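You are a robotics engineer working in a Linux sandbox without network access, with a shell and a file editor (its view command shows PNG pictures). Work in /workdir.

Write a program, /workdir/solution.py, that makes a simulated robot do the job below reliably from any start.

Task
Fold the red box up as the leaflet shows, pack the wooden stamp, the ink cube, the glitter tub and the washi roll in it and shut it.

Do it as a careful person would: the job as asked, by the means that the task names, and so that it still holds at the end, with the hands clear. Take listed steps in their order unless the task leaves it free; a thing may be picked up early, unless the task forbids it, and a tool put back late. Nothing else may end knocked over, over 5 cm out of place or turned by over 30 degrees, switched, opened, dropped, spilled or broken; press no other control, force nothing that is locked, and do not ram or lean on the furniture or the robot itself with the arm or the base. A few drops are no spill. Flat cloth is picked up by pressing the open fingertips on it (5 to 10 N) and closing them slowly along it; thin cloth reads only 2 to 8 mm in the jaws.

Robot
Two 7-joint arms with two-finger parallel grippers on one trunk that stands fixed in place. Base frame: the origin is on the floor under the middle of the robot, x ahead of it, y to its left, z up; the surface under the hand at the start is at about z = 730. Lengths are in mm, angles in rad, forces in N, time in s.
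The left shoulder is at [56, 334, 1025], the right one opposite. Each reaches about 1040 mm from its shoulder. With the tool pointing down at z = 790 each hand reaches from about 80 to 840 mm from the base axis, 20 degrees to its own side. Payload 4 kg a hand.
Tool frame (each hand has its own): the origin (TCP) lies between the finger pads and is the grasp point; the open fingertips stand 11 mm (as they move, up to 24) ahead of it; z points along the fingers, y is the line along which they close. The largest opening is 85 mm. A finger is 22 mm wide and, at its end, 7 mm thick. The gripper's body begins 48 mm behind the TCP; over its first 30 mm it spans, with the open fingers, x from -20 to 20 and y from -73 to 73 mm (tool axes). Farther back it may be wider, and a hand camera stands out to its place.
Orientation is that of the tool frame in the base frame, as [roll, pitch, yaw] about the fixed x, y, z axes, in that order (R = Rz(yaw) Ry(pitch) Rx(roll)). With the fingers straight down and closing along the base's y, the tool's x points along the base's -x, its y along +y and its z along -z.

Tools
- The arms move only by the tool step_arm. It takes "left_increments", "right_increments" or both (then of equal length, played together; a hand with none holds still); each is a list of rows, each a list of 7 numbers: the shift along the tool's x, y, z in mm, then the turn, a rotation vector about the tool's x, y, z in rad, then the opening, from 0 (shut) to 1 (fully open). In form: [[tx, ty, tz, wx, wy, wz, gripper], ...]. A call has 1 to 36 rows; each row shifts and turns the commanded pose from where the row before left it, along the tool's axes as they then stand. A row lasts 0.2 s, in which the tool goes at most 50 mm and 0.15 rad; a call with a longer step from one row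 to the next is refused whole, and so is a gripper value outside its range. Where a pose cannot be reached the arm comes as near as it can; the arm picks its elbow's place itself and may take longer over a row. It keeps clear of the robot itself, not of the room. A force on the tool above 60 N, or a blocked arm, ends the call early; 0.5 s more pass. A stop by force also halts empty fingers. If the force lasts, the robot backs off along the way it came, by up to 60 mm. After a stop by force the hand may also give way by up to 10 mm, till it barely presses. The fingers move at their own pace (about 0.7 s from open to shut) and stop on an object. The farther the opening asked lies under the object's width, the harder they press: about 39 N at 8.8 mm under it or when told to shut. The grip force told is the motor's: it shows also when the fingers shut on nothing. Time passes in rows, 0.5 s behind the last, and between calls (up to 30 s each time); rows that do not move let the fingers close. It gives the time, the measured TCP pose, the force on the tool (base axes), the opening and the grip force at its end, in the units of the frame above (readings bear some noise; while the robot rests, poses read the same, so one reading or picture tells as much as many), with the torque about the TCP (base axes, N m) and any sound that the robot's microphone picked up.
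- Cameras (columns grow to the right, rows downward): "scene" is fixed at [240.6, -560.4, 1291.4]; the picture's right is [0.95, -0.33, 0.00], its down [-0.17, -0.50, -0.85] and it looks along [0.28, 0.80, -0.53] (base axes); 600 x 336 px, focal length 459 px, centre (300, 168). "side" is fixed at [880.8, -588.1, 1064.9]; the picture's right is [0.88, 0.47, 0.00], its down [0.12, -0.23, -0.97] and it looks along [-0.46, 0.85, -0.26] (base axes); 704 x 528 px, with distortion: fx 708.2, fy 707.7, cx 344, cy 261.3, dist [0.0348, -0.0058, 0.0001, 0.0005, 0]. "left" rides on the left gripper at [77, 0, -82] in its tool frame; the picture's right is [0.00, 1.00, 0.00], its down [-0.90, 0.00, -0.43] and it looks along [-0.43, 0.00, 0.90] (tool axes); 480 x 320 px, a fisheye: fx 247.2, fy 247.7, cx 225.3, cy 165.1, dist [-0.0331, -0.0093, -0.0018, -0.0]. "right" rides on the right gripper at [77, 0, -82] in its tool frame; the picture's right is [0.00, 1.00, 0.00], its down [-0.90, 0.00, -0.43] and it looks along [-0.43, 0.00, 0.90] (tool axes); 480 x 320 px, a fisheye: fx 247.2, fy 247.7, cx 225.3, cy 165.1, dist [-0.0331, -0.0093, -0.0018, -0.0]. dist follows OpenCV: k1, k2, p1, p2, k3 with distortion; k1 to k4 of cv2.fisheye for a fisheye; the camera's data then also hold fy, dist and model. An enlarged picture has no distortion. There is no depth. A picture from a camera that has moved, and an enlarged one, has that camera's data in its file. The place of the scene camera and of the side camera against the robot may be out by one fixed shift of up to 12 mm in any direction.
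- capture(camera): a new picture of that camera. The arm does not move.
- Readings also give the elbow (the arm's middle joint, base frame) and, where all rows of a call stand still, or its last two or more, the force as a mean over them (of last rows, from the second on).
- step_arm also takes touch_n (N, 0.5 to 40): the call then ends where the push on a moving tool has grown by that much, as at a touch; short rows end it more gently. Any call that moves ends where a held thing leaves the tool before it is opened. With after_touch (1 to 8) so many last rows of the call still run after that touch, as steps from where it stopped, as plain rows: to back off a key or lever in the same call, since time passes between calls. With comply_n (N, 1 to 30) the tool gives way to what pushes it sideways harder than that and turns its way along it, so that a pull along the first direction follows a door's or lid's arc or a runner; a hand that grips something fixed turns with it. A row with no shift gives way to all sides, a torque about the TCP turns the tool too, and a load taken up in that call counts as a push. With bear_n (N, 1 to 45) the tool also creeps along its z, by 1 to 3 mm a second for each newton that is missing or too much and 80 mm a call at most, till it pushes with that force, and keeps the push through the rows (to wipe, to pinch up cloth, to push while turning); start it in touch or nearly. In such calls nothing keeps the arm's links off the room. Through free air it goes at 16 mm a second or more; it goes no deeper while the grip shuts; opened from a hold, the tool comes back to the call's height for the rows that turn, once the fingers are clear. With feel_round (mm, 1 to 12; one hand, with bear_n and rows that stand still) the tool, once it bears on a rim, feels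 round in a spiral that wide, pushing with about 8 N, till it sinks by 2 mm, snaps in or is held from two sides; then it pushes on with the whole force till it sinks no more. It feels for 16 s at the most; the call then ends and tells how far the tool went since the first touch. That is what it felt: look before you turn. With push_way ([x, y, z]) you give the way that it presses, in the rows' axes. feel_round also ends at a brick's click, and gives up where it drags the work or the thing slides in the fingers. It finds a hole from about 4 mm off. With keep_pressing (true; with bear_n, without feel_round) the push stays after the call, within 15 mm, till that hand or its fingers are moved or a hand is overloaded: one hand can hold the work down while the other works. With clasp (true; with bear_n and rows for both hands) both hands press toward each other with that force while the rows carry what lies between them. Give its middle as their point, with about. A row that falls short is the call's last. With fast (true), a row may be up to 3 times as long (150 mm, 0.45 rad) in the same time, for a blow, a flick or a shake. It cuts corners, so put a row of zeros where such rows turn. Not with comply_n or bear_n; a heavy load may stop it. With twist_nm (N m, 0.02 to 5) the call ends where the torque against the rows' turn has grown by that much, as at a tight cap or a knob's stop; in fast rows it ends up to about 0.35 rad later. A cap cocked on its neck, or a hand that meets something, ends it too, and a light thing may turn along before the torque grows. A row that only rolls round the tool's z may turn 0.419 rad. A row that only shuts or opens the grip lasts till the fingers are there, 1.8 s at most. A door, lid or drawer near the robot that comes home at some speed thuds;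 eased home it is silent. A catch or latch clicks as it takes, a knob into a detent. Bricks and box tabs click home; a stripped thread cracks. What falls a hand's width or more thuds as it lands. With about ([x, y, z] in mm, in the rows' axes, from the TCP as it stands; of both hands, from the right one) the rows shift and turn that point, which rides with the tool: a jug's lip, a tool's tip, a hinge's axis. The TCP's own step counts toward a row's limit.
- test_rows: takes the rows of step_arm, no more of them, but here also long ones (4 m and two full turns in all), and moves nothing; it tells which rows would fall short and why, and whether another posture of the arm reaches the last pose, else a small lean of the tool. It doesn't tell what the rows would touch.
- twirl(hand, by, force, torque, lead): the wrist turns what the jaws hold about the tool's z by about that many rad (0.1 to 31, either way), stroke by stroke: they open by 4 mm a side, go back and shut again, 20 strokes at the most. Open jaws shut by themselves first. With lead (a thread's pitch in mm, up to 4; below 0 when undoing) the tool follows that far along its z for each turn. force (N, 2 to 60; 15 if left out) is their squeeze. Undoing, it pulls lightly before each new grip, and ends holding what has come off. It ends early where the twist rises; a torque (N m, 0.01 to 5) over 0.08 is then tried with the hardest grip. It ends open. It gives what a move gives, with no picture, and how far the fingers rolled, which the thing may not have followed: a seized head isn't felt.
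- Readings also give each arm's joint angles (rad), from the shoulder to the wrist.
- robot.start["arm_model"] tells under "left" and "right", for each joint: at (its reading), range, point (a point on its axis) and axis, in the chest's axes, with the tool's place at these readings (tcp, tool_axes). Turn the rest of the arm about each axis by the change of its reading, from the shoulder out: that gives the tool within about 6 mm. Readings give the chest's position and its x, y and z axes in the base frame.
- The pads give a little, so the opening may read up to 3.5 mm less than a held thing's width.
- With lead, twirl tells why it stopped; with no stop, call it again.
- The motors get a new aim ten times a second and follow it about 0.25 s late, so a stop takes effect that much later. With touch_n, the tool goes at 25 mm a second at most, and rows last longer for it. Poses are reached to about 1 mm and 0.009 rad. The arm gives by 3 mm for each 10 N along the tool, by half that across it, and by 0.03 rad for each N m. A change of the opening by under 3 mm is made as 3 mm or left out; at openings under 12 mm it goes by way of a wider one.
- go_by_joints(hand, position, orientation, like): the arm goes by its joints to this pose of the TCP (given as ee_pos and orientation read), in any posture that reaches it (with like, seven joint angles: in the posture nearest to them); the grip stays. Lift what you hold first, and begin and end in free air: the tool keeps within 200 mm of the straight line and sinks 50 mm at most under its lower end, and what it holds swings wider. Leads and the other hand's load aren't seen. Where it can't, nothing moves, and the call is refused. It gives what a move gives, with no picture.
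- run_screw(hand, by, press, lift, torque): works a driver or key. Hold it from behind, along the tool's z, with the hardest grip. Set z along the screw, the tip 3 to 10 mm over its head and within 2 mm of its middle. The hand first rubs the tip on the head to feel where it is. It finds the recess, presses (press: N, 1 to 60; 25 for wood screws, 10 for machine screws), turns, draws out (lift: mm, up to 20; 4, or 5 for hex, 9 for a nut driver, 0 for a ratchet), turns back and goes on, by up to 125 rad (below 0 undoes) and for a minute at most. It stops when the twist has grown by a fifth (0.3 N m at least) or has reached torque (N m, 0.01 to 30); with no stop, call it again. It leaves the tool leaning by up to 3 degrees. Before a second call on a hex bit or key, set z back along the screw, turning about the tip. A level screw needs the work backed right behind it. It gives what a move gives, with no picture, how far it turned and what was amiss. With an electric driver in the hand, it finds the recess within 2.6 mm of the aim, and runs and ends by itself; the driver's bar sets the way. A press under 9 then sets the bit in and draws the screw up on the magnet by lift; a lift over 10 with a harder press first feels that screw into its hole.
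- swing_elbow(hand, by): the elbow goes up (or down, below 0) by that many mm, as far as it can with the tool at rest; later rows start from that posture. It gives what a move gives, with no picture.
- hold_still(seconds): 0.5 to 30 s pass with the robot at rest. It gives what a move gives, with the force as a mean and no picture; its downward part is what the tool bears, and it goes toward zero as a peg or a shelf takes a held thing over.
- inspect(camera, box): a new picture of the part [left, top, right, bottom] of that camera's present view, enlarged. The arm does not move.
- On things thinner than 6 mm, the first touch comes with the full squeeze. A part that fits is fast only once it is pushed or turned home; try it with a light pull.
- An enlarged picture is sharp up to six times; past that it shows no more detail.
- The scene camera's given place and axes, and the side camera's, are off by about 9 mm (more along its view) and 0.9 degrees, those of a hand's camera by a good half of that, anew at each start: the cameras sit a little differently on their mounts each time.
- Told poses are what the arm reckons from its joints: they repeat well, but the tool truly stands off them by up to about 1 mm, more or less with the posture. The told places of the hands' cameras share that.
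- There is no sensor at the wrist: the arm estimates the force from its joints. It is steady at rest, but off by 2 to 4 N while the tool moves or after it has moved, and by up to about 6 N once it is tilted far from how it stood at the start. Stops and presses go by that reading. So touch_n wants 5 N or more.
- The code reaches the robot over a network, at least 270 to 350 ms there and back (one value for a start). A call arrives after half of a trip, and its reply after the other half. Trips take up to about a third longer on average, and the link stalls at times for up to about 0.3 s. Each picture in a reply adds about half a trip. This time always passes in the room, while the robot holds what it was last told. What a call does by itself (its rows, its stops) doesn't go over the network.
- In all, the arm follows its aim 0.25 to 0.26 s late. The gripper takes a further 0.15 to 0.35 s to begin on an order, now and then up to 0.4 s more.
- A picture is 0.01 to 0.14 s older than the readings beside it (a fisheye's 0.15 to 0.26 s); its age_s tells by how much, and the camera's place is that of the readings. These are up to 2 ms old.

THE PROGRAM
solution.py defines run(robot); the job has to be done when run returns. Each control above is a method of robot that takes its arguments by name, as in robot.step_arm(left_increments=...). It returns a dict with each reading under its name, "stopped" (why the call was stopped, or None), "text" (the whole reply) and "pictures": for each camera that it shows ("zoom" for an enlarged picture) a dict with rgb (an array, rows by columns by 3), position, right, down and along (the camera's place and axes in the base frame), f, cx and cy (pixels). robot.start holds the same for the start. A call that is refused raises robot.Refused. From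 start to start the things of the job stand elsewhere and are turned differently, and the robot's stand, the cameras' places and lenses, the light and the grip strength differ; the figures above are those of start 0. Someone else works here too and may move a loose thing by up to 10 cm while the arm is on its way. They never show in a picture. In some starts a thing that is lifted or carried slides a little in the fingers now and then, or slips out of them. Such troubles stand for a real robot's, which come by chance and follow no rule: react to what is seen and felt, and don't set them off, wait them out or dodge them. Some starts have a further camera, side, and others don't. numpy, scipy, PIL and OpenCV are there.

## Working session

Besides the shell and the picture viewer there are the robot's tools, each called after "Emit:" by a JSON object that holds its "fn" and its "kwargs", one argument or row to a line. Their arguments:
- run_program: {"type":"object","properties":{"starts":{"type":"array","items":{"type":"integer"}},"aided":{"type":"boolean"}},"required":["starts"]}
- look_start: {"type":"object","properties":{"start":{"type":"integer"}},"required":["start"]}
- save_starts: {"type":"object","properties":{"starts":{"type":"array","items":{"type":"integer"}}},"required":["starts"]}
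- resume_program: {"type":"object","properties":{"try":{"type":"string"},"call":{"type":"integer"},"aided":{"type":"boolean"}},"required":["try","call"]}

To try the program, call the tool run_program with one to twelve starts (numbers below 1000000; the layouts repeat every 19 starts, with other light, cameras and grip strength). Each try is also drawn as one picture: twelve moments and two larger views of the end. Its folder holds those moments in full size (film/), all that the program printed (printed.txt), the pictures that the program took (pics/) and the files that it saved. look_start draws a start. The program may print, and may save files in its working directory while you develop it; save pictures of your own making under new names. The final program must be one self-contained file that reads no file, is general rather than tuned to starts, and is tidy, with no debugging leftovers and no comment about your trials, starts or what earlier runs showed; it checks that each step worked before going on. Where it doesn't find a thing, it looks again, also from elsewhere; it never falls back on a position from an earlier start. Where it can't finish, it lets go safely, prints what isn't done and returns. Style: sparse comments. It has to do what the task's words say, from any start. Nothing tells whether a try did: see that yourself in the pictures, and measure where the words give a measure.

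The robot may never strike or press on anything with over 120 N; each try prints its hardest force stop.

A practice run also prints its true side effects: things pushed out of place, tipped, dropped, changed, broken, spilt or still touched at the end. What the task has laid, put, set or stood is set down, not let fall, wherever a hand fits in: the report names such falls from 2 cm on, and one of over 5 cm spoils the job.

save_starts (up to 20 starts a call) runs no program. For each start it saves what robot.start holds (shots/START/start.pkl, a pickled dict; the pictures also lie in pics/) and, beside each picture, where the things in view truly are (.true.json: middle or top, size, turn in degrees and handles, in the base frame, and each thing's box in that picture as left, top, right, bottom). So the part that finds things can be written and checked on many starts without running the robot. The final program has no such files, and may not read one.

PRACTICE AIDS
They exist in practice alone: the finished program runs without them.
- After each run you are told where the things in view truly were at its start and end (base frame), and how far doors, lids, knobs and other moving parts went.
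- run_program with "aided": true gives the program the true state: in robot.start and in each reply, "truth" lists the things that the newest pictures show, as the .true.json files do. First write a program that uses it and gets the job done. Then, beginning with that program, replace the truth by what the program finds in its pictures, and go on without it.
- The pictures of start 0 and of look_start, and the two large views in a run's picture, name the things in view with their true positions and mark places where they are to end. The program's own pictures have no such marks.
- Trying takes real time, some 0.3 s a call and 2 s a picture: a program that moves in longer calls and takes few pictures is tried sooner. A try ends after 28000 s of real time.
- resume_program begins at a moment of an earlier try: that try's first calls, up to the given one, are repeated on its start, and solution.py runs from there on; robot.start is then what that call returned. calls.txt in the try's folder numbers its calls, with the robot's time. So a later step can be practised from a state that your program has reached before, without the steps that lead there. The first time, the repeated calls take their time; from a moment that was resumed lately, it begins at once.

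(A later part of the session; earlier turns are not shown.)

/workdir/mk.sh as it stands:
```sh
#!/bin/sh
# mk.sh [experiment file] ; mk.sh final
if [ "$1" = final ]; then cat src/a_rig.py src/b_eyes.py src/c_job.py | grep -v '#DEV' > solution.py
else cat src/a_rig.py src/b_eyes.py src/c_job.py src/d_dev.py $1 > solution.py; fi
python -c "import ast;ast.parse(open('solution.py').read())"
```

Emit:
{"fn": "run_program", "kwargs": {
  "starts": [42,54,58,61],
  "aided": true
}}

```text
start 42: the program ran to its end; ended at 1003 s after 411 calls; force stops 0; side effects: none; picture: runs/062_start42/film.png
truly, at the start (base frame, mm): red box middle [531.0, -52.0, 732.0], turned -147.0 degrees; wooden stamp middle [723.0, 14.0, 740.0], turned 53.0 degrees; red box inside top [532.0, -54.0, 733.0], turned -147.0 degrees; ink cube middle [563.0, 200.0, 739.0], turned 95.0 degrees; glitter tub middle [549.0, 436.0, 741.0], turned 68.0 degrees; washi roll middle [670.0, 266.0, 740.0], turned -32.0 degrees; red box right side middle [442.0, -109.0, 732.0], turned to -0.0 degrees (shut 90.0, open 0.0); red box right front ear middle [390.0, -27.0, 732.0], turned to -0.0 degrees (shut 90.0, open 0.0); red box front wall middle [480.0, 29.0, 732.0], turned to -0.0 degrees (shut 90.0, open 0.0); red box right back ear middle [494.0, -189.0, 732.0], turned to -0.0 degrees (shut 90.0, open 0.0); red box wall top middle [465.0, 52.0, 732.0], turned to 0.0 degrees (shut 90.0, open 0.0); red box back wall middle [583.0, -133.0, 732.0], turned to -0.1 degrees (shut 90.0, open 0.0); red box inner wall middle [451.0, 74.0, 732.0], turned to 0.0 degrees (shut 90.0, open 0.0); red box left front ear middle [568.0, 87.0, 732.0], turned to -0.0 degrees (shut 90.0,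 open 0.0); red box left side middle [620.0, 5.0, 732.0], turned to -0.0 degrees (shut 90.0, open 0.0); red box right lid wing middle [553.0, -263.0, 731.0], turned to 0.0 degrees (shut 90.0, open 0.0)
truly, at the end (base frame, mm): red box middle [529.0, -47.0, 731.0], turned 179.0 degrees; wooden stamp middle [496.0, -77.0, 743.0], turned 0.0 degrees; red box inside top [529.0, -48.0, 733.0], turned 179.0 degrees; ink cube middle [562.0, -78.0, 742.0], turned 179.0 degrees; glitter tub middle [563.0, -22.0, 744.0], turned 100.0 degrees; washi roll middle [496.0, -20.0, 743.0], turned 38.0 degrees; red box wall top middle [530.0, 22.0, 780.0], turned to 89.3 degrees (shut 90.0, open 0.0); red box left back ear middle [583.0, -116.0, 756.0], turned to 89.4 degrees (shut 90.0, open 0.0); red box back wall middle [528.0, -119.0, 756.0], turned to 87.4 degrees (shut 90.0, open 0.0); red box front wall middle [530.0, 25.0, 756.0], turned to 89.4 degrees (shut 90.0, open 0.0); red box lid flap middle [530.0, 14.0, 759.0], turned to 86.8 degrees (shut 90.0, open 0.0); red box inner wall middle [530.0, 18.0, 756.0], turned to 89.9 degrees (shut 90.0, open 0.0); red box left front ear middle [583.0, 21.0, 756.0], turned to 89.6 degrees (shut 90.0, open 0.0); red box right front ear middle [478.0, 23.0, 756.0], turned to 89.6 degrees (shut 90.0, open 0.0); red box lid middle [529.0, -54.0, 779.0], turned to 92.9 degrees (shut 90.0, open 0.0); red box right back ear middle [474.0, -114.0, 756.0], turned to 89.4 degrees (shut 90.0, open 0.0)
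truly, parts that move: red box right side turns from 90 (shut) to 0 (open) degrees: -0 at the start, -0 to 144.5 on the way, 89.3 at the end; red box right front ear turns from 90 (shut) to 0 (open) degrees: -0 at the start, -23.6 to 148.6 on the way, 89.6 at the end; red box front wall turns from 90 (shut) to 0 (open) degrees: -0 at the start, -0 to 90.6 on the way, 89.4 at the end; red box right back ear turns from 90 (shut) to 0 (open) degrees: -0 at the start, -23.5 to 151.6 on the way, 89.4 at the end; red box wall top turns from 90 (shut) to 0 (open) degrees: 0 at the start, 0 to 90.9 on the way, 89.3 at the end; red box back wall turns from 90 (shut) to 0 (open) degrees: -0.1 at the start, -0.5 to 90.5 on the way, 87.4 at the end; red box inner wall turns from 90 (shut) to 0 (open) degrees: 0 at the start, 0 to 127.9 on the way, 89.9 at the end; red box left front ear turns from 90 (shut) to 0 (open) degrees: -0 at the start, -26.6 to 146.9 on the way, 89.6 at the end

== find_all t=0 <5 box(531,-51,212) sup0.95/1076> 
== prepare t=39 | park ink cube left [562,202,730] [625,185,730] | gripped ink l 17.9 0.0 34 34.0 17.8 | down 34.0 [0,0,8] | drag r 272.0 -90.0 [500,-45,180] <12 box(527,-52,179)> | drag r 272.0 90.0 [500,-45,180] <16 box(511,-45,178)> <24 sup0.95/1612> 
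== fold_sides t=204 | pry -5.5 7.6 S+=86 FE+=-10 BE+=-10 <30 S+~85 FE+~-10 BE+~-9 box(519,-47,178)> | pry -0.6 9.4 S-=86 BE-=-12 FE-=-12 <34 S-~89 FE-~-9 BE-~-10> 
== fold_ears t=285 S+=82 BE+=90 <40 BE+~90> S-=80 BE-=89 <42 BE-~90> FE+=88 <48 FE+~90> S-=83 FE-=87 <50 FE-~87> 
== fold_front t=396 | pry 0.1 10.7 IW=70 <54 WT~29 IW~46> | pinch 14.4 [-47,-66,24] 0 !heard: click, click / stopped in row 7 (left hand): the held thing left the tool; the comm | lock 9.6 2 WT=89 FE-=90 IW=90 FW=89 S+=89 S-=89 <56 FW~89 WT~89 IW~90> 
== fold_back t=496 <62 BW~39 floor~40> 
== fold_lid t=548 BW=41 | pry -0.7 6.4 W+=91 <66 W+~91 box(530,-48,180)> | pry -4.2 7.6 W-=92 <70 W-~92> | pry 0.1 10.4 flap=75 <74 flap~74> 
== pack t=681 | gripped woo l 343.6 8.1 36 36.0 18.0 | slot [33,32] 90 312.9 1 | down 36.0 [0,0,8] | gripped ink l 23.5 0.0 34 34.0 17.9 | slot [-33,32] 90 128.3 1 | down 34.0 [0,-1,8] | gripped was l 30 0.0 42 40.8 9.0 | slot [33,-27] 90 127.8 1 | down 40.4 [0,-1,8] | gripped gli l 45 0.0 40 39.6 18.8 | slot [-33,-27] 90 124.2 1 | down 39.6 [1,0,9] 
== shut_lid t=901 flap=92 L=83 BW=86 <116 BW~84 flap~72 L~85> flap=87 L=93 <118 BW~86 L~93 flap~86> The box is folded, packed and shut.

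end t=1003

start 54: the program ran to its end; ended at 965 s after 418 calls; force stops 0; side effects: none; picture: runs/062_start54/film.png
truly, at the start (base frame, mm): red box middle [404.0, -9.0, 732.0], turned -148.0 degrees; wooden stamp middle [660.0, -217.0, 740.0], turned 91.0 degrees; red box inside top [405.0, -11.0, 733.0], turned -148.0 degrees; ink cube middle [570.0, 104.0, 739.0], turned -55.0 degrees; glitter tub middle [454.0, 322.0, 741.0], turned 67.0 degrees; washi roll middle [649.0, -30.0, 740.0], turned 97.0 degrees; red box lid middle [502.0, -168.0, 731.0], turned to 0.1 degrees (shut 90.0, open 0.0); red box lid flap middle [547.0, -241.0, 731.0], turned to -0.0 degrees (shut 90.0, open 0.0); red box left lid wing middle [584.0, -120.0, 731.0], turned to 0.0 degrees (shut 90.0, open 0.0); red box back wall middle [454.0, -91.0, 732.0], turned to -0.1 degrees (shut 90.0, open 0.0); red box right lid wing middle [422.0, -220.0, 731.0], turned to 0.0 degrees (shut 90.0, open 0.0); red box left back ear middle [544.0, -35.0, 732.0], turned to -0.0 degrees (shut 90.0, open 0.0); red box right back ear middle [364.0, -146.0, 732.0], turned to -0.0 degrees (shut 90.0, open 0.0); red box left front ear middle [442.0, 129.0, 732.0], turned to -0.0 degrees (shut 90.0, open 0.0); red box left side middle [494.0, 46.0, 732.0], turned to -0.0 degrees (shut 90.0, open 0.0); red box inner wall middle [325.0, 119.0, 732.0], turned to 0.0 degrees (shut 90.0, open 0.0)
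truly, at the end (base frame, mm): red box middle [480.0, -45.0, 731.0], turned -179.0 degrees; wooden stamp middle [448.0, -78.0, 743.0], turned 91.0 degrees; red box inside top [480.0, -47.0, 733.0], turned -179.0 degrees; ink cube middle [446.0, -18.0, 742.0], turned 1.0 degrees; glitter tub middle [512.0, -19.0, 744.0], turned 115.0 degrees; washi roll middle [514.0, -75.0, 743.0], turned 174.0 degrees; red box wall top middle [479.0, 24.0, 780.0], turned to 90.5 degrees (shut 90.0, open 0.0); red box left back ear middle [536.0, -112.0, 756.0], turned to 89.4 degrees (shut 90.0, open 0.0); red box back wall middle [481.0, -118.0, 756.0], turned to 87.4 degrees (shut 90.0, open 0.0); red box front wall middle [479.0, 27.0, 756.0], turned to 89.4 degrees (shut 90.0, open 0.0); red box inner wall middle [479.0, 20.0, 756.0], turned to 88.7 degrees (shut 90.0, open 0.0); red box lid flap middle [479.0, 15.0, 758.0], turned to 86.2 degrees (shut 90.0, open 0.0); red box right front ear middle [427.0, 23.0, 756.0], turned to 89.6 degrees (shut 90.0, open 0.0); red box left front ear middle [532.0, 24.0, 756.0], turned to 89.6 degrees (shut 90.0, open 0.0); red box lid middle [480.0, -52.0, 778.0], turned to 93.5 degrees (shut 90.0, open 0.0); red box right back ear middle [427.0, -114.0, 756.0], turned to 89.4 degrees (shut 90.0, open 0.0)
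truly, parts that move: red box lid turns from 90 (shut) to 0 (open) degrees: 0.1 at the start, 0 to 93.5 on the way, 93.5 at the end; red box lid flap turns from 90 (shut) to 0 (open) degrees: -0 at the start, -0 to 124.7 on the way, 86.2 at the end; red box left lid wing turns from 90 (shut) to 0 (open) degrees: 0 at the start, 0 to 156 on the way, 92.5 at the end; red box back wall turns from 90 (shut) to 0 (open) degrees: -0.1 at the start, -0.2 to 91.1 on the way, 87.4 at the end; red box right lid wing turns from 90 (shut) to 0 (open) degrees: 0 at the start, 0 to 149.5 on the way, 89 at the end; red box left back ear turns from 90 (shut) to 0 (open) degrees: -0 at the start, -27.4 to 151.4 on the way, 89.4 at the end; red box right back ear turns from 90 (shut) to 0 (open) degrees: -0 at the start, -26.8 to 151.5 on the way, 89.4 at the end; red box left front ear turns from 90 (shut) to 0 (open) degrees: -0 at the start, -27.5 to 148.1 on the way, 89.6 at the end

== find_all t=0 <5 box(403,-9,211) sup0.97/1164> 
== prepare t=24 | park washi roll left [649,-30,730] [660,20,730] | gripped was l 45 1.1 42 40.3 12.9 | down 40.3 [0,0,9] | park ink cube left [570,102,730] [615,155,730] | gripped ink l 63.2 0.0 34 34.4 16.9 | down 34.4 [0,0,8] | drag l -147.0 90.0 [460,-45,180] <15 box(461,-36,183)> | drag r 272.0 90.0 [460,-45,180] <19 box(461,-44,181)> <27 sup0.98/1681> 
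== fold_sides t=223 | pry -6.1 8.0 S+=86 FE+=-12 BE+=-12 <33 S+~87 FE+~-11 BE+~-11 box(469,-45,180)> | pry -2.2 9.4 S-=87 BE-=-12 FE-=-12 <37 S-~87 FE-~-10 BE-~-11> 
== fold_ears t=305 S+=82 BE+=90 <43 BE+~91> S-=83 BE-=90 <45 BE-~90> FE+=88 <51 FE+~89> FE-=88 <53 FE-~88> 
== fold_front t=415 | pry -0.4 10.8 IW=68 <57 WT~21 IW~53> | pinch 10.4 [-48,-67,25] 0 !heard: click, click | lock 9.5 2 WT=89 IW=90 FW=89 S+=89 S-=89 <59 FW~88 WT~90 IW~90> 
== fold_back t=512 <65 BW~42 floor~42> 
== fold_lid t=565 BW=42 | pry -0.0 5.6 W+=89 <69 W+~90 box(478,-45,182)> | pry -1.7 7.6 W-=93 <73 W-~93> | pry 0.7 10.2 flap=74 <77 flap~73> 
== pack t=697 | gripped woo r 101.2 -0.0 46 46.1 20.7 | slot [33,32] 90 122.4 1 !stopped in row 13 (right hand): the force on the tool changed by as much as was asked; the | down 46.1 [0,0,8] | gripped was l 45 0.0 42 40.3 11.3 | slot [-33,32] 90 132.9 1 | down 40.3 [0,-1,8] | gripped ink l 62.8 0.0 34 34.0 20.2 | slot [33,-27] 90 133.4 1 !stopped in row 13 (left hand): the force on the tool changed by as much as was asked; the  | down 34.0 [0,-1,8] | gripped gli l 45 0.0 40 39.6 20.5 | slot [-33,-27] 90 128.9 1 | down 39.6 [0,0,9] 
== shut_lid t=861 flap=92 L=83 BW=86 <113 BW~86 flap~72 L~84> flap=86 L=94 <115 BW~87 L~93 flap~86> The box is folded, packed and shut.

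end t=965

start 58: the program ran to its end; ended at 928 s after 382 calls; force stops 0; side effects: none; picture: runs/062_start58/film.png
truly, at the start (base frame, mm): red box middle [526.0, 109.0, 731.0], turned 159.0 degrees; wooden stamp middle [758.0, -82.0, 740.0], turned 54.0 degrees; red box inside top [525.0, 108.0, 733.0], turned 159.0 degrees; ink cube middle [700.0, -169.0, 739.0], turned -150.0 degrees; glitter tub middle [648.0, 305.0, 741.0], turned 84.0 degrees; washi roll middle [765.0, 139.0, 740.0], turned -48.0 degrees; red box left lid wing middle [545.0, -102.0, 731.0], turned to 0.0 degrees (shut 90.0, open 0.0); red box lid middle [458.0, -64.0, 731.0], turned to -0.0 degrees (shut 90.0, open 0.0); red box lid flap middle [426.0, -144.0, 731.0], turned to 0.0 degrees (shut 90.0, open 0.0); red box left back ear middle [589.0, -18.0, 731.0], turned to 0.0 degrees (shut 90.0, open 0.0); red box back wall middle [491.0, 20.0, 731.0], turned to -0.0 degrees (shut 90.0, open 0.0); red box right lid wing middle [368.0, -32.0, 731.0], turned to 0.0 degrees (shut 90.0, open 0.0); red box right front ear middle [463.0, 239.0, 731.0], turned to -0.0 degrees (shut 90.0, open 0.0); red box front wall middle [561.0, 198.0, 731.0], turned to -0.0 degrees (shut 90.0, open 0.0); red box wall top middle [571.0, 224.0, 731.0], turned to -0.0 degrees (shut 90.0, open 0.0); red box inner wall middle [581.0, 249.0, 731.0], turned to 0.0 degrees (shut 90.0, open 0.0)
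truly, at the end (base frame, mm): red box middle [519.0, -43.0, 731.0], turned 180.0 degrees; wooden stamp middle [552.0, -76.0, 743.0], turned 89.0 degrees; red box inside top [519.0, -44.0, 733.0], turned 180.0 degrees; ink cube middle [486.0, -72.0, 742.0], turned 180.0 degrees; glitter tub middle [552.0, -15.0, 744.0], turned 132.0 degrees; washi roll middle [485.0, -15.0, 743.0], turned 43.0 degrees; red box wall top middle [519.0, 26.0, 780.0], turned to 86.9 degrees (shut 90.0, open 0.0); red box left back ear middle [573.0, -111.0, 756.0], turned to 89.4 degrees (shut 90.0, open 0.0); red box back wall middle [518.0, -115.0, 756.0], turned to 87.4 degrees (shut 90.0, open 0.0); red box front wall middle [519.0, 29.0, 756.0], turned to 89.4 degrees (shut 90.0, open 0.0); red box lid flap middle [519.0, 18.0, 759.0], turned to 86.7 degrees (shut 90.0, open 0.0); red box inner wall middle [519.0, 22.0, 756.0], turned to 92.2 degrees (shut 90.0, open 0.0); red box left front ear middle [572.0, 26.0, 756.0], turned to 89.6 degrees (shut 90.0, open 0.0); red box right front ear middle [467.0, 26.0, 756.0], turned to 89.6 degrees (shut 90.0, open 0.0); red box lid middle [519.0, -50.0, 779.0], turned to 92.9 degrees (shut 90.0, open 0.0); red box right back ear middle [464.0, -111.0, 756.0], turned to 89.4 degrees (shut 90.0, open 0.0)
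truly, parts that move: red box left lid wing turns from 90 (shut) to 0 (open) degrees: 0 at the start, 0 to 153.8 on the way, 91.2 at the end; red box lid turns from 90 (shut) to 0 (open) degrees: -0 at the start, -0 to 93 on the way, 92.9 at the end; red box lid flap turns from 90 (shut) to 0 (open) degrees: 0 at the start, 0 to 125.3 on the way, 86.7 at the end; red box left back ear turns from 90 (shut) to 0 (open) degrees: 0 at the start, -25.5 to 150.4 on the way, 89.4 at the end; red box back wall turns from 90 (shut) to 0 (open) degrees: -0 at the start, -0.5 to 90.9 on the way, 87.4 at the end; red box right lid wing turns from 90 (shut) to 0 (open) degrees: 0 at the start, 0 to 150.3 on the way, 89.4 at the end; red box right front ear turns from 90 (shut) to 0 (open) degrees: -0 at the start, -25.3 to 149.4 on the way, 89.6 at the end; red box front wall turns from 90 (shut) to 0 (open) degrees: -0 at the start, -0 to 90.6 on the way, 89.4 at the end

== find_all t=0 <5 box(524,110,158) sup0.98/1362> 
== prepare t=25 | drag r 272.0 90.0 [500,-45,180] <9 box(482,-49,183)> | drag l -147.0 90.0 [500,-45,180] <13 box(498,-47,179)> <21 sup0.98/1718> 
== fold_sides t=178 | pry -5.5 7.7 S+=86 FE+=-11 BE+=-11 <27 S+~86 FE+~-11 BE+~-10 box(507,-50,178)> | pry -1.2 8.9 S-=86 BE-=-11 FE-=-11 <31 S-~87 FE-~-10 BE-~-10> 
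== fold_ears t=260 S+=82 BE+=91 <37 BE+~91> S-=82 BE-=89 <39 BE-~90> FE+=88 <45 FE+~90> FE-=88 <47 FE-~88> 
== fold_front t=373 | pry 0.5 10.7 IW=68 <51 WT~22 IW~53> | pinch 9.4 [-47,-69,26] 0 !heard: click, click | lock 9.4 2 WT=78 IW=100 FW=90 S+=89 S-=89 <53 FW~89 WT~89 IW~90> 
== fold_back t=470 WT=87 IW=92 <55 box(511,-41,180)> <59 BW~43 floor~43> 
== fold_lid t=524 BW=42 | pry -0.5 6.0 W+=90 <63 W+~90 box(517,-42,180)> | pry -2.2 7.3 W-=92 <67 W-~91> | pry 1.4 10.4 flap=74 <71 flap~73> 
== pack t=657 | gripped ink r 74.5 0.0 34 33.9 24.9 | slot [33,32] 90 121.4 1 | down 33.9 [0,0,8] | gripped woo r 155.0 -10.1 46 46.0 25.0 | slot [-33,32] 90 118.4 1 | down 46.0 [0,0,8] | gripped was l 15 7.2 42 39.8 11.8 | slot [33,-27] 90 128.7 1 | down 39.8 [0,-1,9] | gripped gli l 45 0.0 40 39.8 18.9 | slot [-33,-27] 90 124.9 1 | down 39.8 [0,-1,8] 
== shut_lid t=822 flap=92 L=84 BW=86 <107 BW~86 flap~72 L~84> flap=87 L=93 <109 BW~85 L~93 flap~86> The box is folded, packed and shut.

end t=928

start 61: the program ran to its end; ended at 955 s after 398 calls; force stops 0; side effects: none; picture: runs/062_start61/film.png
truly, at the start (base frame, mm): red box middle [531.0, -52.0, 732.0], turned -147.0 degrees; wooden stamp middle [723.0, 15.0, 740.0], turned 53.0 degrees; red box inside top [532.0, -53.0, 733.0], turned -147.0 degrees; ink cube middle [563.0, 200.0, 739.0], turned 95.0 degrees; glitter tub middle [549.0, 436.0, 741.0], turned 68.0 degrees; washi roll middle [669.0, 266.0, 740.0], turned -32.0 degrees; red box right side middle [442.0, -109.0, 732.0], turned to -0.0 degrees (shut 90.0, open 0.0); red box right back ear middle [494.0, -189.0, 732.0], turned to -0.0 degrees (shut 90.0, open 0.0); red box right front ear middle [390.0, -27.0, 732.0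], turned to -0.0 degrees (shut 90.0, open 0.0); red box inner wall middle [450.0, 75.0, 732.0], turned to 0.0 degrees (shut 90.0, open 0.0); red box left front ear middle [568.0, 87.0, 732.0], turned to -0.0 degrees (shut 90.0, open 0.0); red box back wall middle [583.0, -133.0, 732.0], turned to -0.1 degrees (shut 90.0, open 0.0); red box wall top middle [465.0, 52.0, 732.0], turned to 0.0 degrees (shut 90.0, open 0.0); red box front wall middle [480.0, 29.0, 732.0], turned to -0.0 degrees (shut 90.0, open 0.0); red box right lid wing middle [553.0, -263.0, 731.0], turned to 0.0 degrees (shut 90.0, open 0.0); red box lid middle [632.0, -209.0, 731.0], turned to 0.1 degrees (shut 90.0, open 0.0)
truly, at the end (base frame, mm): red box middle [531.0, -47.0, 731.0], turned 179.0 degrees; wooden stamp middle [498.0, -83.0, 743.0], turned 0.0 degrees; red box inside top [531.0, -48.0, 733.0], turned 179.0 degrees; ink cube middle [563.0, -78.0, 742.0], turned -180.0 degrees; glitter tub middle [563.0, -20.0, 744.0], turned 100.0 degrees; washi roll middle [498.0, -17.0, 743.0], turned 35.0 degrees; red box wall top middle [532.0, 22.0, 780.0], turned to 89.9 degrees (shut 90.0, open 0.0); red box left back ear middle [585.0, -116.0, 756.0], turned to 89.4 degrees (shut 90.0, open 0.0); red box back wall middle [530.0, -119.0, 756.0], turned to 87.8 degrees (shut 90.0, open 0.0); red box front wall middle [532.0, 25.0, 756.0], turned to 89.4 degrees (shut 90.0, open 0.0); red box inner wall middle [532.0, 18.0, 756.0], turned to 89.3 degrees (shut 90.0, open 0.0); red box lid flap middle [532.0, 14.0, 757.0], turned to 86.3 degrees (shut 90.0, open 0.0); red box right front ear middle [479.0, 22.0, 756.0], turned to 89.6 degrees (shut 90.0, open 0.0); red box left front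 ear middle [585.0, 21.0, 756.0], turned to 89.6 degrees (shut 90.0, open 0.0); red box lid middle [531.0, -53.0, 778.0], turned to 93.5 degrees (shut 90.0, open 0.0); red box right back ear middle [476.0, -114.0, 756.0], turned to 89.4 degrees (shut 90.0, open 0.0)
truly, parts that move: red box right side turns from 90 (shut) to 0 (open) degrees: -0 at the start, -0 to 145.3 on the way, 89.4 at the end; red box right back ear turns from 90 (shut) to 0 (open) degrees: -0 at the start, -25.5 to 151.5 on the way, 89.4 at the end; red box right front ear turns from 90 (shut) to 0 (open) degrees: -0 at the start, -25.5 to 149.3 on the way, 89.6 at the end; red box inner wall turns from 90 (shut) to 0 (open) degrees: 0 at the start, 0 to 128.2 on the way, 89.3 at the end; red box left front ear turns from 90 (shut) to 0 (open) degrees: -0 at the start, -26.7 to 147.5 on the way, 89.6 at the end; red box back wall turns from 90 (shut) to 0 (open) degrees: -0.1 at the start, -0.3 to 90.8 on the way, 87.8 at the end; red box wall top turns from 90 (shut) to 0 (open) degrees: 0 at the start, 0 to 91.5 on the way, 89.9 at the end; red box front wall turns from 90 (shut) to 0 (open) degrees: -0 at the start, -0 to 90.6 on the way, 89.4 at the end

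== find_all t=0 <5 box(531,-52,212) sup0.96/1155> 
== prepare t=25 | park ink cube left [563,199,730] [625,185,730] | gripped ink l 17.8 0.0 34 33.9 17.8 | down 33.9 [0,0,8] | drag r 272.0 -90.0 [500,-45,180] <12 box(529,-51,178)> | drag r 272.0 90.0 [500,-45,180] <16 box(512,-44,179)> <24 sup0.97/1648> 
== fold_sides t=189 | pry -6.0 8.0 S+=86 FE+=-11 BE+=-11 <30 S+~87 FE+~-9 BE+~-9 box(521,-47,179)> | pry -1.0 9.1 S-=86 BE-=-12 FE-=-12 <34 S-~87 FE-~-10 BE-~-11> 
== fold_ears t=272 S+=82 BE+=90 <40 BE+~91> S-=82 BE-=89 <42 BE-~91> FE+=89 <48 FE+~89> FE-=88 <50 FE-~88> 
== fold_front t=386 | pry 0.3 10.7 IW=70 <54 WT~21 IW~55> | pinch 16.8 [-47,-65,25] 0 !heard: click, click / stopped in row 7 (left hand): the held thing left the tool; the comm | lock 9.6 2 WT=90 IW=90 FW=89 S+=89 S-=89 <56 FW~88 WT~89 IW~90> 
== fold_back t=488 <62 BW~42 floor~42> 
== fold_lid t=542 BW=41 | pry -0.6 6.5 W+=91 <66 W+~91 box(533,-46,180)> | pry -3.9 7.5 W-=92 <70 W-~92> | pry -0.4 10.2 flap=75 <74 flap~73> <78 sup0.68/135> 
== pack t=678 | gripped woo l 348.0 7.1 36 36.0 17.9 | slot [33,32] 90 312.2 1 | down 36.0 [0,0,9] | gripped ink l 23.7 0.0 34 34.5 17.8 | slot [-33,32] 90 128.3 1 | down 33.9 [0,0,8] | gripped was l 30 0.0 42 40.9 7.1 | slot [33,-27] 90 128.1 1 | down 40.9 [0,0,8] | gripped gli l 45 0.0 40 39.7 17.6 | slot [-33,-27] 90 124.1 1 | down 39.7 [0,0,9] 
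== shut_lid t=853 flap=92 L=83 BW=86 <110 BW~87 flap~72 L~83> flap=86 L=94 <112 BW~97 L~81 flap~72> The box is folded, packed and shut.

end t=955
```

```bash
cd /workdir && cp -r src old/src_062 && ./mk.sh final && wc -l solution.py && grep -nE "note\(|peek|truth|dump|open\(|pickle|DEV" solution.py; awk 'length>120' solution.py | wc -l; python - <<'E'
import ast,builtins
src=open('solution.py').read();t=ast.parse(src)
import collections,re
names=[n.name for n in ast.walk(t) if isinstance(n,(ast.FunctionDef,ast.ClassDef))]+[x.id for n in t.body if isinstance(n,ast.Assign) for tt in n.targets for x in ast.walk(tt) if isinstance(x,ast.Name)]
print('unused:',[n for n in names if len(re.findall(r'\b'+n+r'\b',src))<2 and not n.startswith('__')])
for f in ast.walk(t):
    if isinstance(f,ast.FunctionDef):
        st={x.id for x in ast.walk(f) if isinstance(x,ast.Name) and isinstance(x.ctx,ast.Store)}|{a.arg for a in f.args.args};ld={x.id for x in ast.walk(f) if isinstance(x,ast.Name) and isinstance(x.ctx,ast.Load)}
        if st-ld-{'_','self'}: print(f.name,st-ld-{'_','self'})
exec(src,{})
E
tail -22 solution.py
```

```text
1402 solution.py
0
unused: []
            rig.grip(hand, min(85, rig.width(hand) + 15))
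            rig.rise(hand, 200)


def run(robot):
    job = Job(robot)
    steps = [('finding the box and the things', job.find_all), ('laying the blank flat and straight', job.prepare),
             ('folding the sides', job.fold_sides), ('folding the ears', job.fold_ears),
             ('locking the front wall', job.fold_front), ('folding the back wall', job.fold_back),
             ("folding the lid's wings and flap", job.fold_lid), ('packing the four things', job.pack),
             ('shutting the lid', job.shut_lid)]
    try:
        while steps:
            steps[0][1]()
            steps.pop(0)
        print('The box is folded, packed and shut.')
    except (Trouble, robot.Refused) as trouble:
        print(f'Stopped: {trouble}. Not done:', '; '.join(name for name, _ in steps))
    try:
        job.let_go()
    except (Trouble, robot.Refused) as trouble:
        print('The hands could not be drawn clear:', trouble)
```

Emit:
{"fn": "run_program", "kwargs": {
  "starts": [100,101,102,103,104,105,106,107,108,109,110,111]
}}

```text
start 100: the program ran to its end; ended at 510 s after 201 calls; force stops 0; side effects: none; picture: runs/063_start100/film.png
truly, at the start (base frame, mm): red box middle [518.0, 168.0, 731.0], turned 144.0 degrees; wooden stamp middle [641.0, -62.0, 740.0], turned -87.0 degrees; red box inside top [517.0, 167.0, 733.0], turned 144.0 degrees; ink cube middle [730.0, 20.0, 739.0], turned 74.0 degrees; glitter tub middle [731.0, 115.0, 741.0], turned -92.0 degrees; washi roll middle [772.0, 246.0, 740.0], turned 168.0 degrees; red box left lid wing middle [485.0, -41.0, 731.0], turned to 0.0 degrees (shut 90.0, open 0.0); red box left back ear middle [548.0, 29.0, 731.0], turned to 0.0 degrees (shut 90.0, open 0.0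); red box lid middle [409.0, 17.0, 731.0], turned to -0.0 degrees (shut 90.0, open 0.0); red box lid flap middle [359.0, -53.0, 731.0], turned to 0.0 degrees (shut 90.0, open 0.0); red box back wall middle [462.0, 90.0, 731.0], turned to -0.0 degrees (shut 90.0, open 0.0); red box left side middle [603.0, 106.0, 731.0], turned to -0.0 degrees (shut 90.0, open 0.0); red box right front ear middle [489.0, 309.0, 731.0], turned to -0.0 degrees (shut 90.0, open 0.0); red box inner wall middle [605.0, 290.0, 731.0], turned to 0.0 degrees (shut 90.0, open 0.0); red box wall top middle [589.0, 268.0, 731.0], turned to -0.0 degrees (shut 90.0, open 0.0); red box right lid wing middle [330.0, 70.0, 731.0], turned to 0.0 degrees (shut 90.0, open 0.0)
truly, at the end (base frame, mm): red box middle [528.0, -45.0, 732.0], turned -180.0 degrees; wooden stamp middle [654.0, -340.0, 740.0], turned -116.0 degrees; red box inside top [528.0, -46.0, 733.0], turned -180.0 degrees; ink cube middle [730.0, 20.0, 739.0], turned 74.0 degrees; glitter tub middle [731.0, 115.0, 741.0], turned -92.0 degrees; washi roll middle [772.0, 246.0, 740.0], turned 168.0 degrees; red box wall top middle [528.0, 24.0, 780.0], turned to 90.2 degrees (shut 90.0, open 0.0); red box inner wall middle [528.0, 20.0, 756.0], turned to 89.0 degrees (shut 90.0, open 0.0); red box front wall middle [528.0, 27.0, 756.0], turned to 89.4 degrees (shut 90.0, open 0.0); red box right front ear middle [475.0, 24.0, 756.0], turned to 89.6 degrees (shut 90.0, open 0.0); red box left front ear middle [580.0, 24.0, 756.0], turned to 89.6 degrees (shut 90.0, open 0.0); red box lid flap middle [529.0, -317.0, 732.0], turned to 0.0 degrees (shut 90.0, open 0.0); red box right side middle [446.0, -45.0, 756.0], turned to 89.5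 degrees (shut 90.0, open 0.0); red box left side middle [610.0, -44.0, 756.0], turned to 89.5 degrees (shut 90.0, open 0.0); red box lid middle [529.0, -231.0, 731.0], turned to 0.0 degrees (shut 90.0, open 0.0); red box right back ear middle [474.0, -112.0, 756.0], turned to 91.2 degrees (shut 90.0, open 0.0)
truly, parts that move: red box left lid wing turns from 90 (shut) to 0 (open) degrees: 0 at the start, 0 to 0 on the way, 0 at the end; red box left back ear turns from 90 (shut) to 0 (open) degrees: 0 at the start, -27.2 to 150.1 on the way, 89.3 at the end; red box lid turns from 90 (shut) to 0 (open) degrees: -0 at the start, -0 to -0 on the way, 0 at the end; red box lid flap turns from 90 (shut) to 0 (open) degrees: 0 at the start, 0 to 0 on the way, 0 at the end; red box back wall turns from 90 (shut) to 0 (open) degrees: -0 at the start, -0.3 to -0 on the way, -0 at the end; red box left side turns from 90 (shut) to 0 (open) degrees: -0 at the start, -0 to 145.9 on the way, 89.5 at the end; red box right front ear turns from 90 (shut) to 0 (open) degrees: -0 at the start, -27.1 to 148.9 on the way, 89.6 at the end; red box inner wall turns from 90 (shut) to 0 (open) degrees: 0 at the start, 0 to 128.6 on the way, 89 at the end
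Stopped: it found no way there; nothing moved. Not done: folding the back wall; folding the lid's wings and flap; packing the four things; shutting the lid

start 101: the program ran to its end; ended at 1012 s after 424 calls; force stops 0; side effects: none; picture: runs/063_start101/film.png
truly, at the start (base frame, mm): red box middle [402.0, 251.0, 731.0], turned 143.0 degrees; wooden stamp middle [579.0, 233.0, 742.0], turned 6.0 degrees; red box inside top [401.0, 250.0, 733.0], turned 143.0 degrees; ink cube middle [547.0, 14.0, 739.0], turned -134.0 degrees; glitter tub middle [669.0, 224.0, 741.0], turned -85.0 degrees; washi roll middle [578.0, 97.0, 740.0], turned 107.0 degrees; red box left lid wing middle [364.0, 43.0, 731.0], turned to 0.0 degrees (shut 90.0, open 0.0); red box left back ear middle [429.0, 112.0, 731.0], turned to 0.0 degrees (shut 90.0, open 0.0); red box right front ear middle [376.0, 392.0, 731.0], turned to -0.0 degrees (shut 90.0, open 0.0); red box lid middle [290.0, 102.0, 731.0], turned to -0.0 degrees (shut 90.0, open 0.0); red box lid flap middle [238.0, 34.0, 731.0], turned to 0.0 degrees (shut 90.0, open 0.0); red box inner wall middle [492.0, 371.0, 731.0], turned to 0.0 degrees (shut 90.0, open 0.0); red box wall top middle [476.0, 349.0, 731.0], turned to 0.0 degrees (shut 90.0, open 0.0); red box front wall middle [459.0, 328.0, 731.0], turned to 0.0 degrees (shut 90.0, open 0.0); red box back wall middle [344.0, 175.0, 731.0], turned to -0.0 degrees (shut 90.0, open 0.0); red box right side middle [317.0, 315.0, 731.0], turned to -0.0 degrees (shut 90.0, open 0.0)
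truly, at the end (base frame, mm): red box middle [479.0, -48.0, 731.0], turned 180.0 degrees; wooden stamp middle [446.0, -81.0, 743.0], turned -89.0 degrees; red box inside top [479.0, -50.0, 733.0], turned 180.0 degrees; ink cube middle [513.0, -80.0, 742.0], turned -90.0 degrees; glitter tub middle [446.0, -21.0, 744.0], turned -15.0 degrees; washi roll middle [514.0, -22.0, 743.0], turned 176.0 degrees; red box wall top middle [479.0, 20.0, 780.0], turned to 90.4 degrees (shut 90.0, open 0.0); red box left back ear middle [533.0, -117.0, 756.0], turned to 89.4 degrees (shut 90.0, open 0.0); red box back wall middle [478.0, -121.0, 756.0], turned to 87.4 degrees (shut 90.0, open 0.0); red box front wall middle [479.0, 24.0, 756.0], turned to 89.4 degrees (shut 90.0, open 0.0); red box lid flap middle [479.0, 12.0, 759.0], turned to 86.7 degrees (shut 90.0, open 0.0); red box inner wall middle [479.0, 17.0, 756.0], turned to 88.8 degrees (shut 90.0, open 0.0); red box left front ear middle [532.0, 20.0, 756.0], turned to 89.6 degrees (shut 90.0, open 0.0); red box right front ear middle [427.0, 21.0, 756.0], turned to 89.6 degrees (shut 90.0, open 0.0); red box lid middle [479.0, -55.0, 779.0], turned to 92.9 degrees (shut 90.0, open 0.0); red box right back ear middle [424.0, -116.0, 756.0], turned to 89.4 degrees (shut 90.0, open 0.0)
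truly, parts that move: red box left lid wing turns from 90 (shut) to 0 (open) degrees: 0 at the start, 0 to 154.9 on the way, 92 at the end; red box left back ear turns from 90 (shut) to 0 (open) degrees: 0 at the start, -27.7 to 150.3 on the way, 89.4 at the end; red box right front ear turns from 90 (shut) to 0 (open) degrees: -0 at the start, -27.6 to 149.8 on the way, 89.6 at the end; red box lid turns from 90 (shut) to 0 (open) degrees: -0 at the start, -0 to 93.4 on the way, 92.9 at the end; red box lid flap turns from 90 (shut) to 0 (open) degrees: 0 at the start, 0 to 126.9 on the way, 86.7 at the end; red box inner wall turns from 90 (shut) to 0 (open) degrees: 0 at the start, 0 to 129.7 on the way, 88.8 at the end; red box wall top turns from 90 (shut) to 0 (open) degrees: 0 at the start, 0 to 91.9 on the way, 90.4 at the end; red box front wall turns from 90 (shut) to 0 (open) degrees: 0 at the start, 0 to 90.6 on the way, 89.4 at the end
The box is folded, packed and shut.

start 102: the program ran to its end; ended at 947 s after 377 calls; force stops 0; side effects: none; picture: runs/063_start102/film.png
truly, at the start (base frame, mm): red box middle [435.0, 34.0, 731.0], turned -156.0 degrees; wooden stamp middle [639.0, 171.0, 740.0], turned 112.0 degrees; red box inside top [436.0, 32.0, 733.0], turned -156.0 degrees; ink cube middle [674.0, -20.0, 739.0], turned -72.0 degrees; glitter tub middle [583.0, 362.0, 741.0], turned -161.0 degrees; washi roll middle [593.0, 261.0, 740.0], turned -83.0 degrees; red box lid middle [511.0, -137.0, 731.0], turned to -0.0 degrees (shut 90.0, open 0.0); red box lid flap middle [546.0, -215.0, 731.0], turned to 0.0 degrees (shut 90.0, open 0.0); red box left lid wing middle [599.0, -101.0, 731.0], turned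 to 0.0 degrees (shut 90.0, open 0.0); red box back wall middle [474.0, -54.0, 731.0], turned to -0.0 degrees (shut 90.0, open 0.0); red box right lid wing middle [425.0, -178.0, 731.0], turned to 0.0 degrees (shut 90.0, open 0.0); red box left back ear middle [570.0, -10.0, 731.0], turned to 0.0 degrees (shut 90.0, open 0.0); red box right back ear middle [377.0, -96.0, 731.0], turned to 0.0 degrees (shut 90.0, open 0.0); red box left side middle [531.0, 77.0, 731.0], turned to -0.0 degrees (shut 90.0, open 0.0); red box right side middle [338.0, -9.0, 731.0], turned to -0.0 degrees (shut 90.0, open 0.0); red box left front ear middle [492.0, 166.0, 731.0], turned to -0.0 degrees (shut 90.0, open 0.0)
truly, at the end (base frame, mm): red box middle [469.0, -43.0, 731.0], turned 179.0 degrees; wooden stamp middle [502.0, -74.0, 743.0], turned 179.0 degrees; red box inside top [469.0, -45.0, 733.0], turned 179.0 degrees; ink cube middle [435.0, -72.0, 742.0], turned 179.0 degrees; glitter tub middle [504.0, -18.0, 744.0], turned -120.0 degrees; washi roll middle [437.0, -15.0, 743.0], turned -31.0 degrees; red box wall top middle [470.0, 25.0, 779.0], turned to 92.0 degrees (shut 90.0, open 0.0); red box left back ear middle [522.0, -113.0, 756.0], turned to 89.4 degrees (shut 90.0, open 0.0); red box back wall middle [467.0, -116.0, 756.0], turned to 87.4 degrees (shut 90.0, open 0.0); red box front wall middle [470.0, 28.0, 756.0], turned to 89.4 degrees (shut 90.0, open 0.0); red box lid flap middle [470.0, 17.0, 759.0], turned to 86.5 degrees (shut 90.0, open 0.0); red box inner wall middle [470.0, 21.0, 756.0], turned to 87.2 degrees (shut 90.0, open 0.0); red box left front ear middle [522.0, 24.0, 756.0], turned to 89.6 degrees (shut 90.0, open 0.0); red box right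 front ear middle [418.0, 26.0, 756.0], turned to 89.6 degrees (shut 90.0, open 0.0); red box lid middle [469.0, -51.0, 779.0], turned to 93.1 degrees (shut 90.0, open 0.0); red box right back ear middle [413.0, -111.0, 756.0], turned to 89.4 degrees (shut 90.0, open 0.0)
truly, parts that move: red box lid turns from 90 (shut) to 0 (open) degrees: -0 at the start, -0 to 93.1 on the way, 93.1 at the end; red box lid flap turns from 90 (shut) to 0 (open) degrees: 0 at the start, 0 to 128.2 on the way, 86.5 at the end; red box left lid wing turns from 90 (shut) to 0 (open) degrees: 0 at the start, 0 to 153.7 on the way, 91.7 at the end; red box back wall turns from 90 (shut) to 0 (open) degrees: -0 at the start, -0.4 to 90.5 on the way, 87.4 at the end; red box right lid wing turns from 90 (shut) to 0 (open) degrees: 0 at the start, 0 to 161.5 on the way, 96.1 at the end; red box left back ear turns from 90 (shut) to 0 (open) degrees: 0 at the start, -27.2 to 150.1 on the way, 89.4 at the end; red box right back ear turns from 90 (shut) to 0 (open) degrees: 0 at the start, -27.7 to 151.7 on the way, 89.4 at the end; red box left side turns from 90 (shut) to 0 (open) degrees: -0 at the start, -0 to 145.9 on the way, 89.7 at the end
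The box is folded, packed and shut.

start 103: the program ran to its end; ended at 969 s after 397 calls; force stops 0; side effects: none; picture: runs/063_start103/film.png
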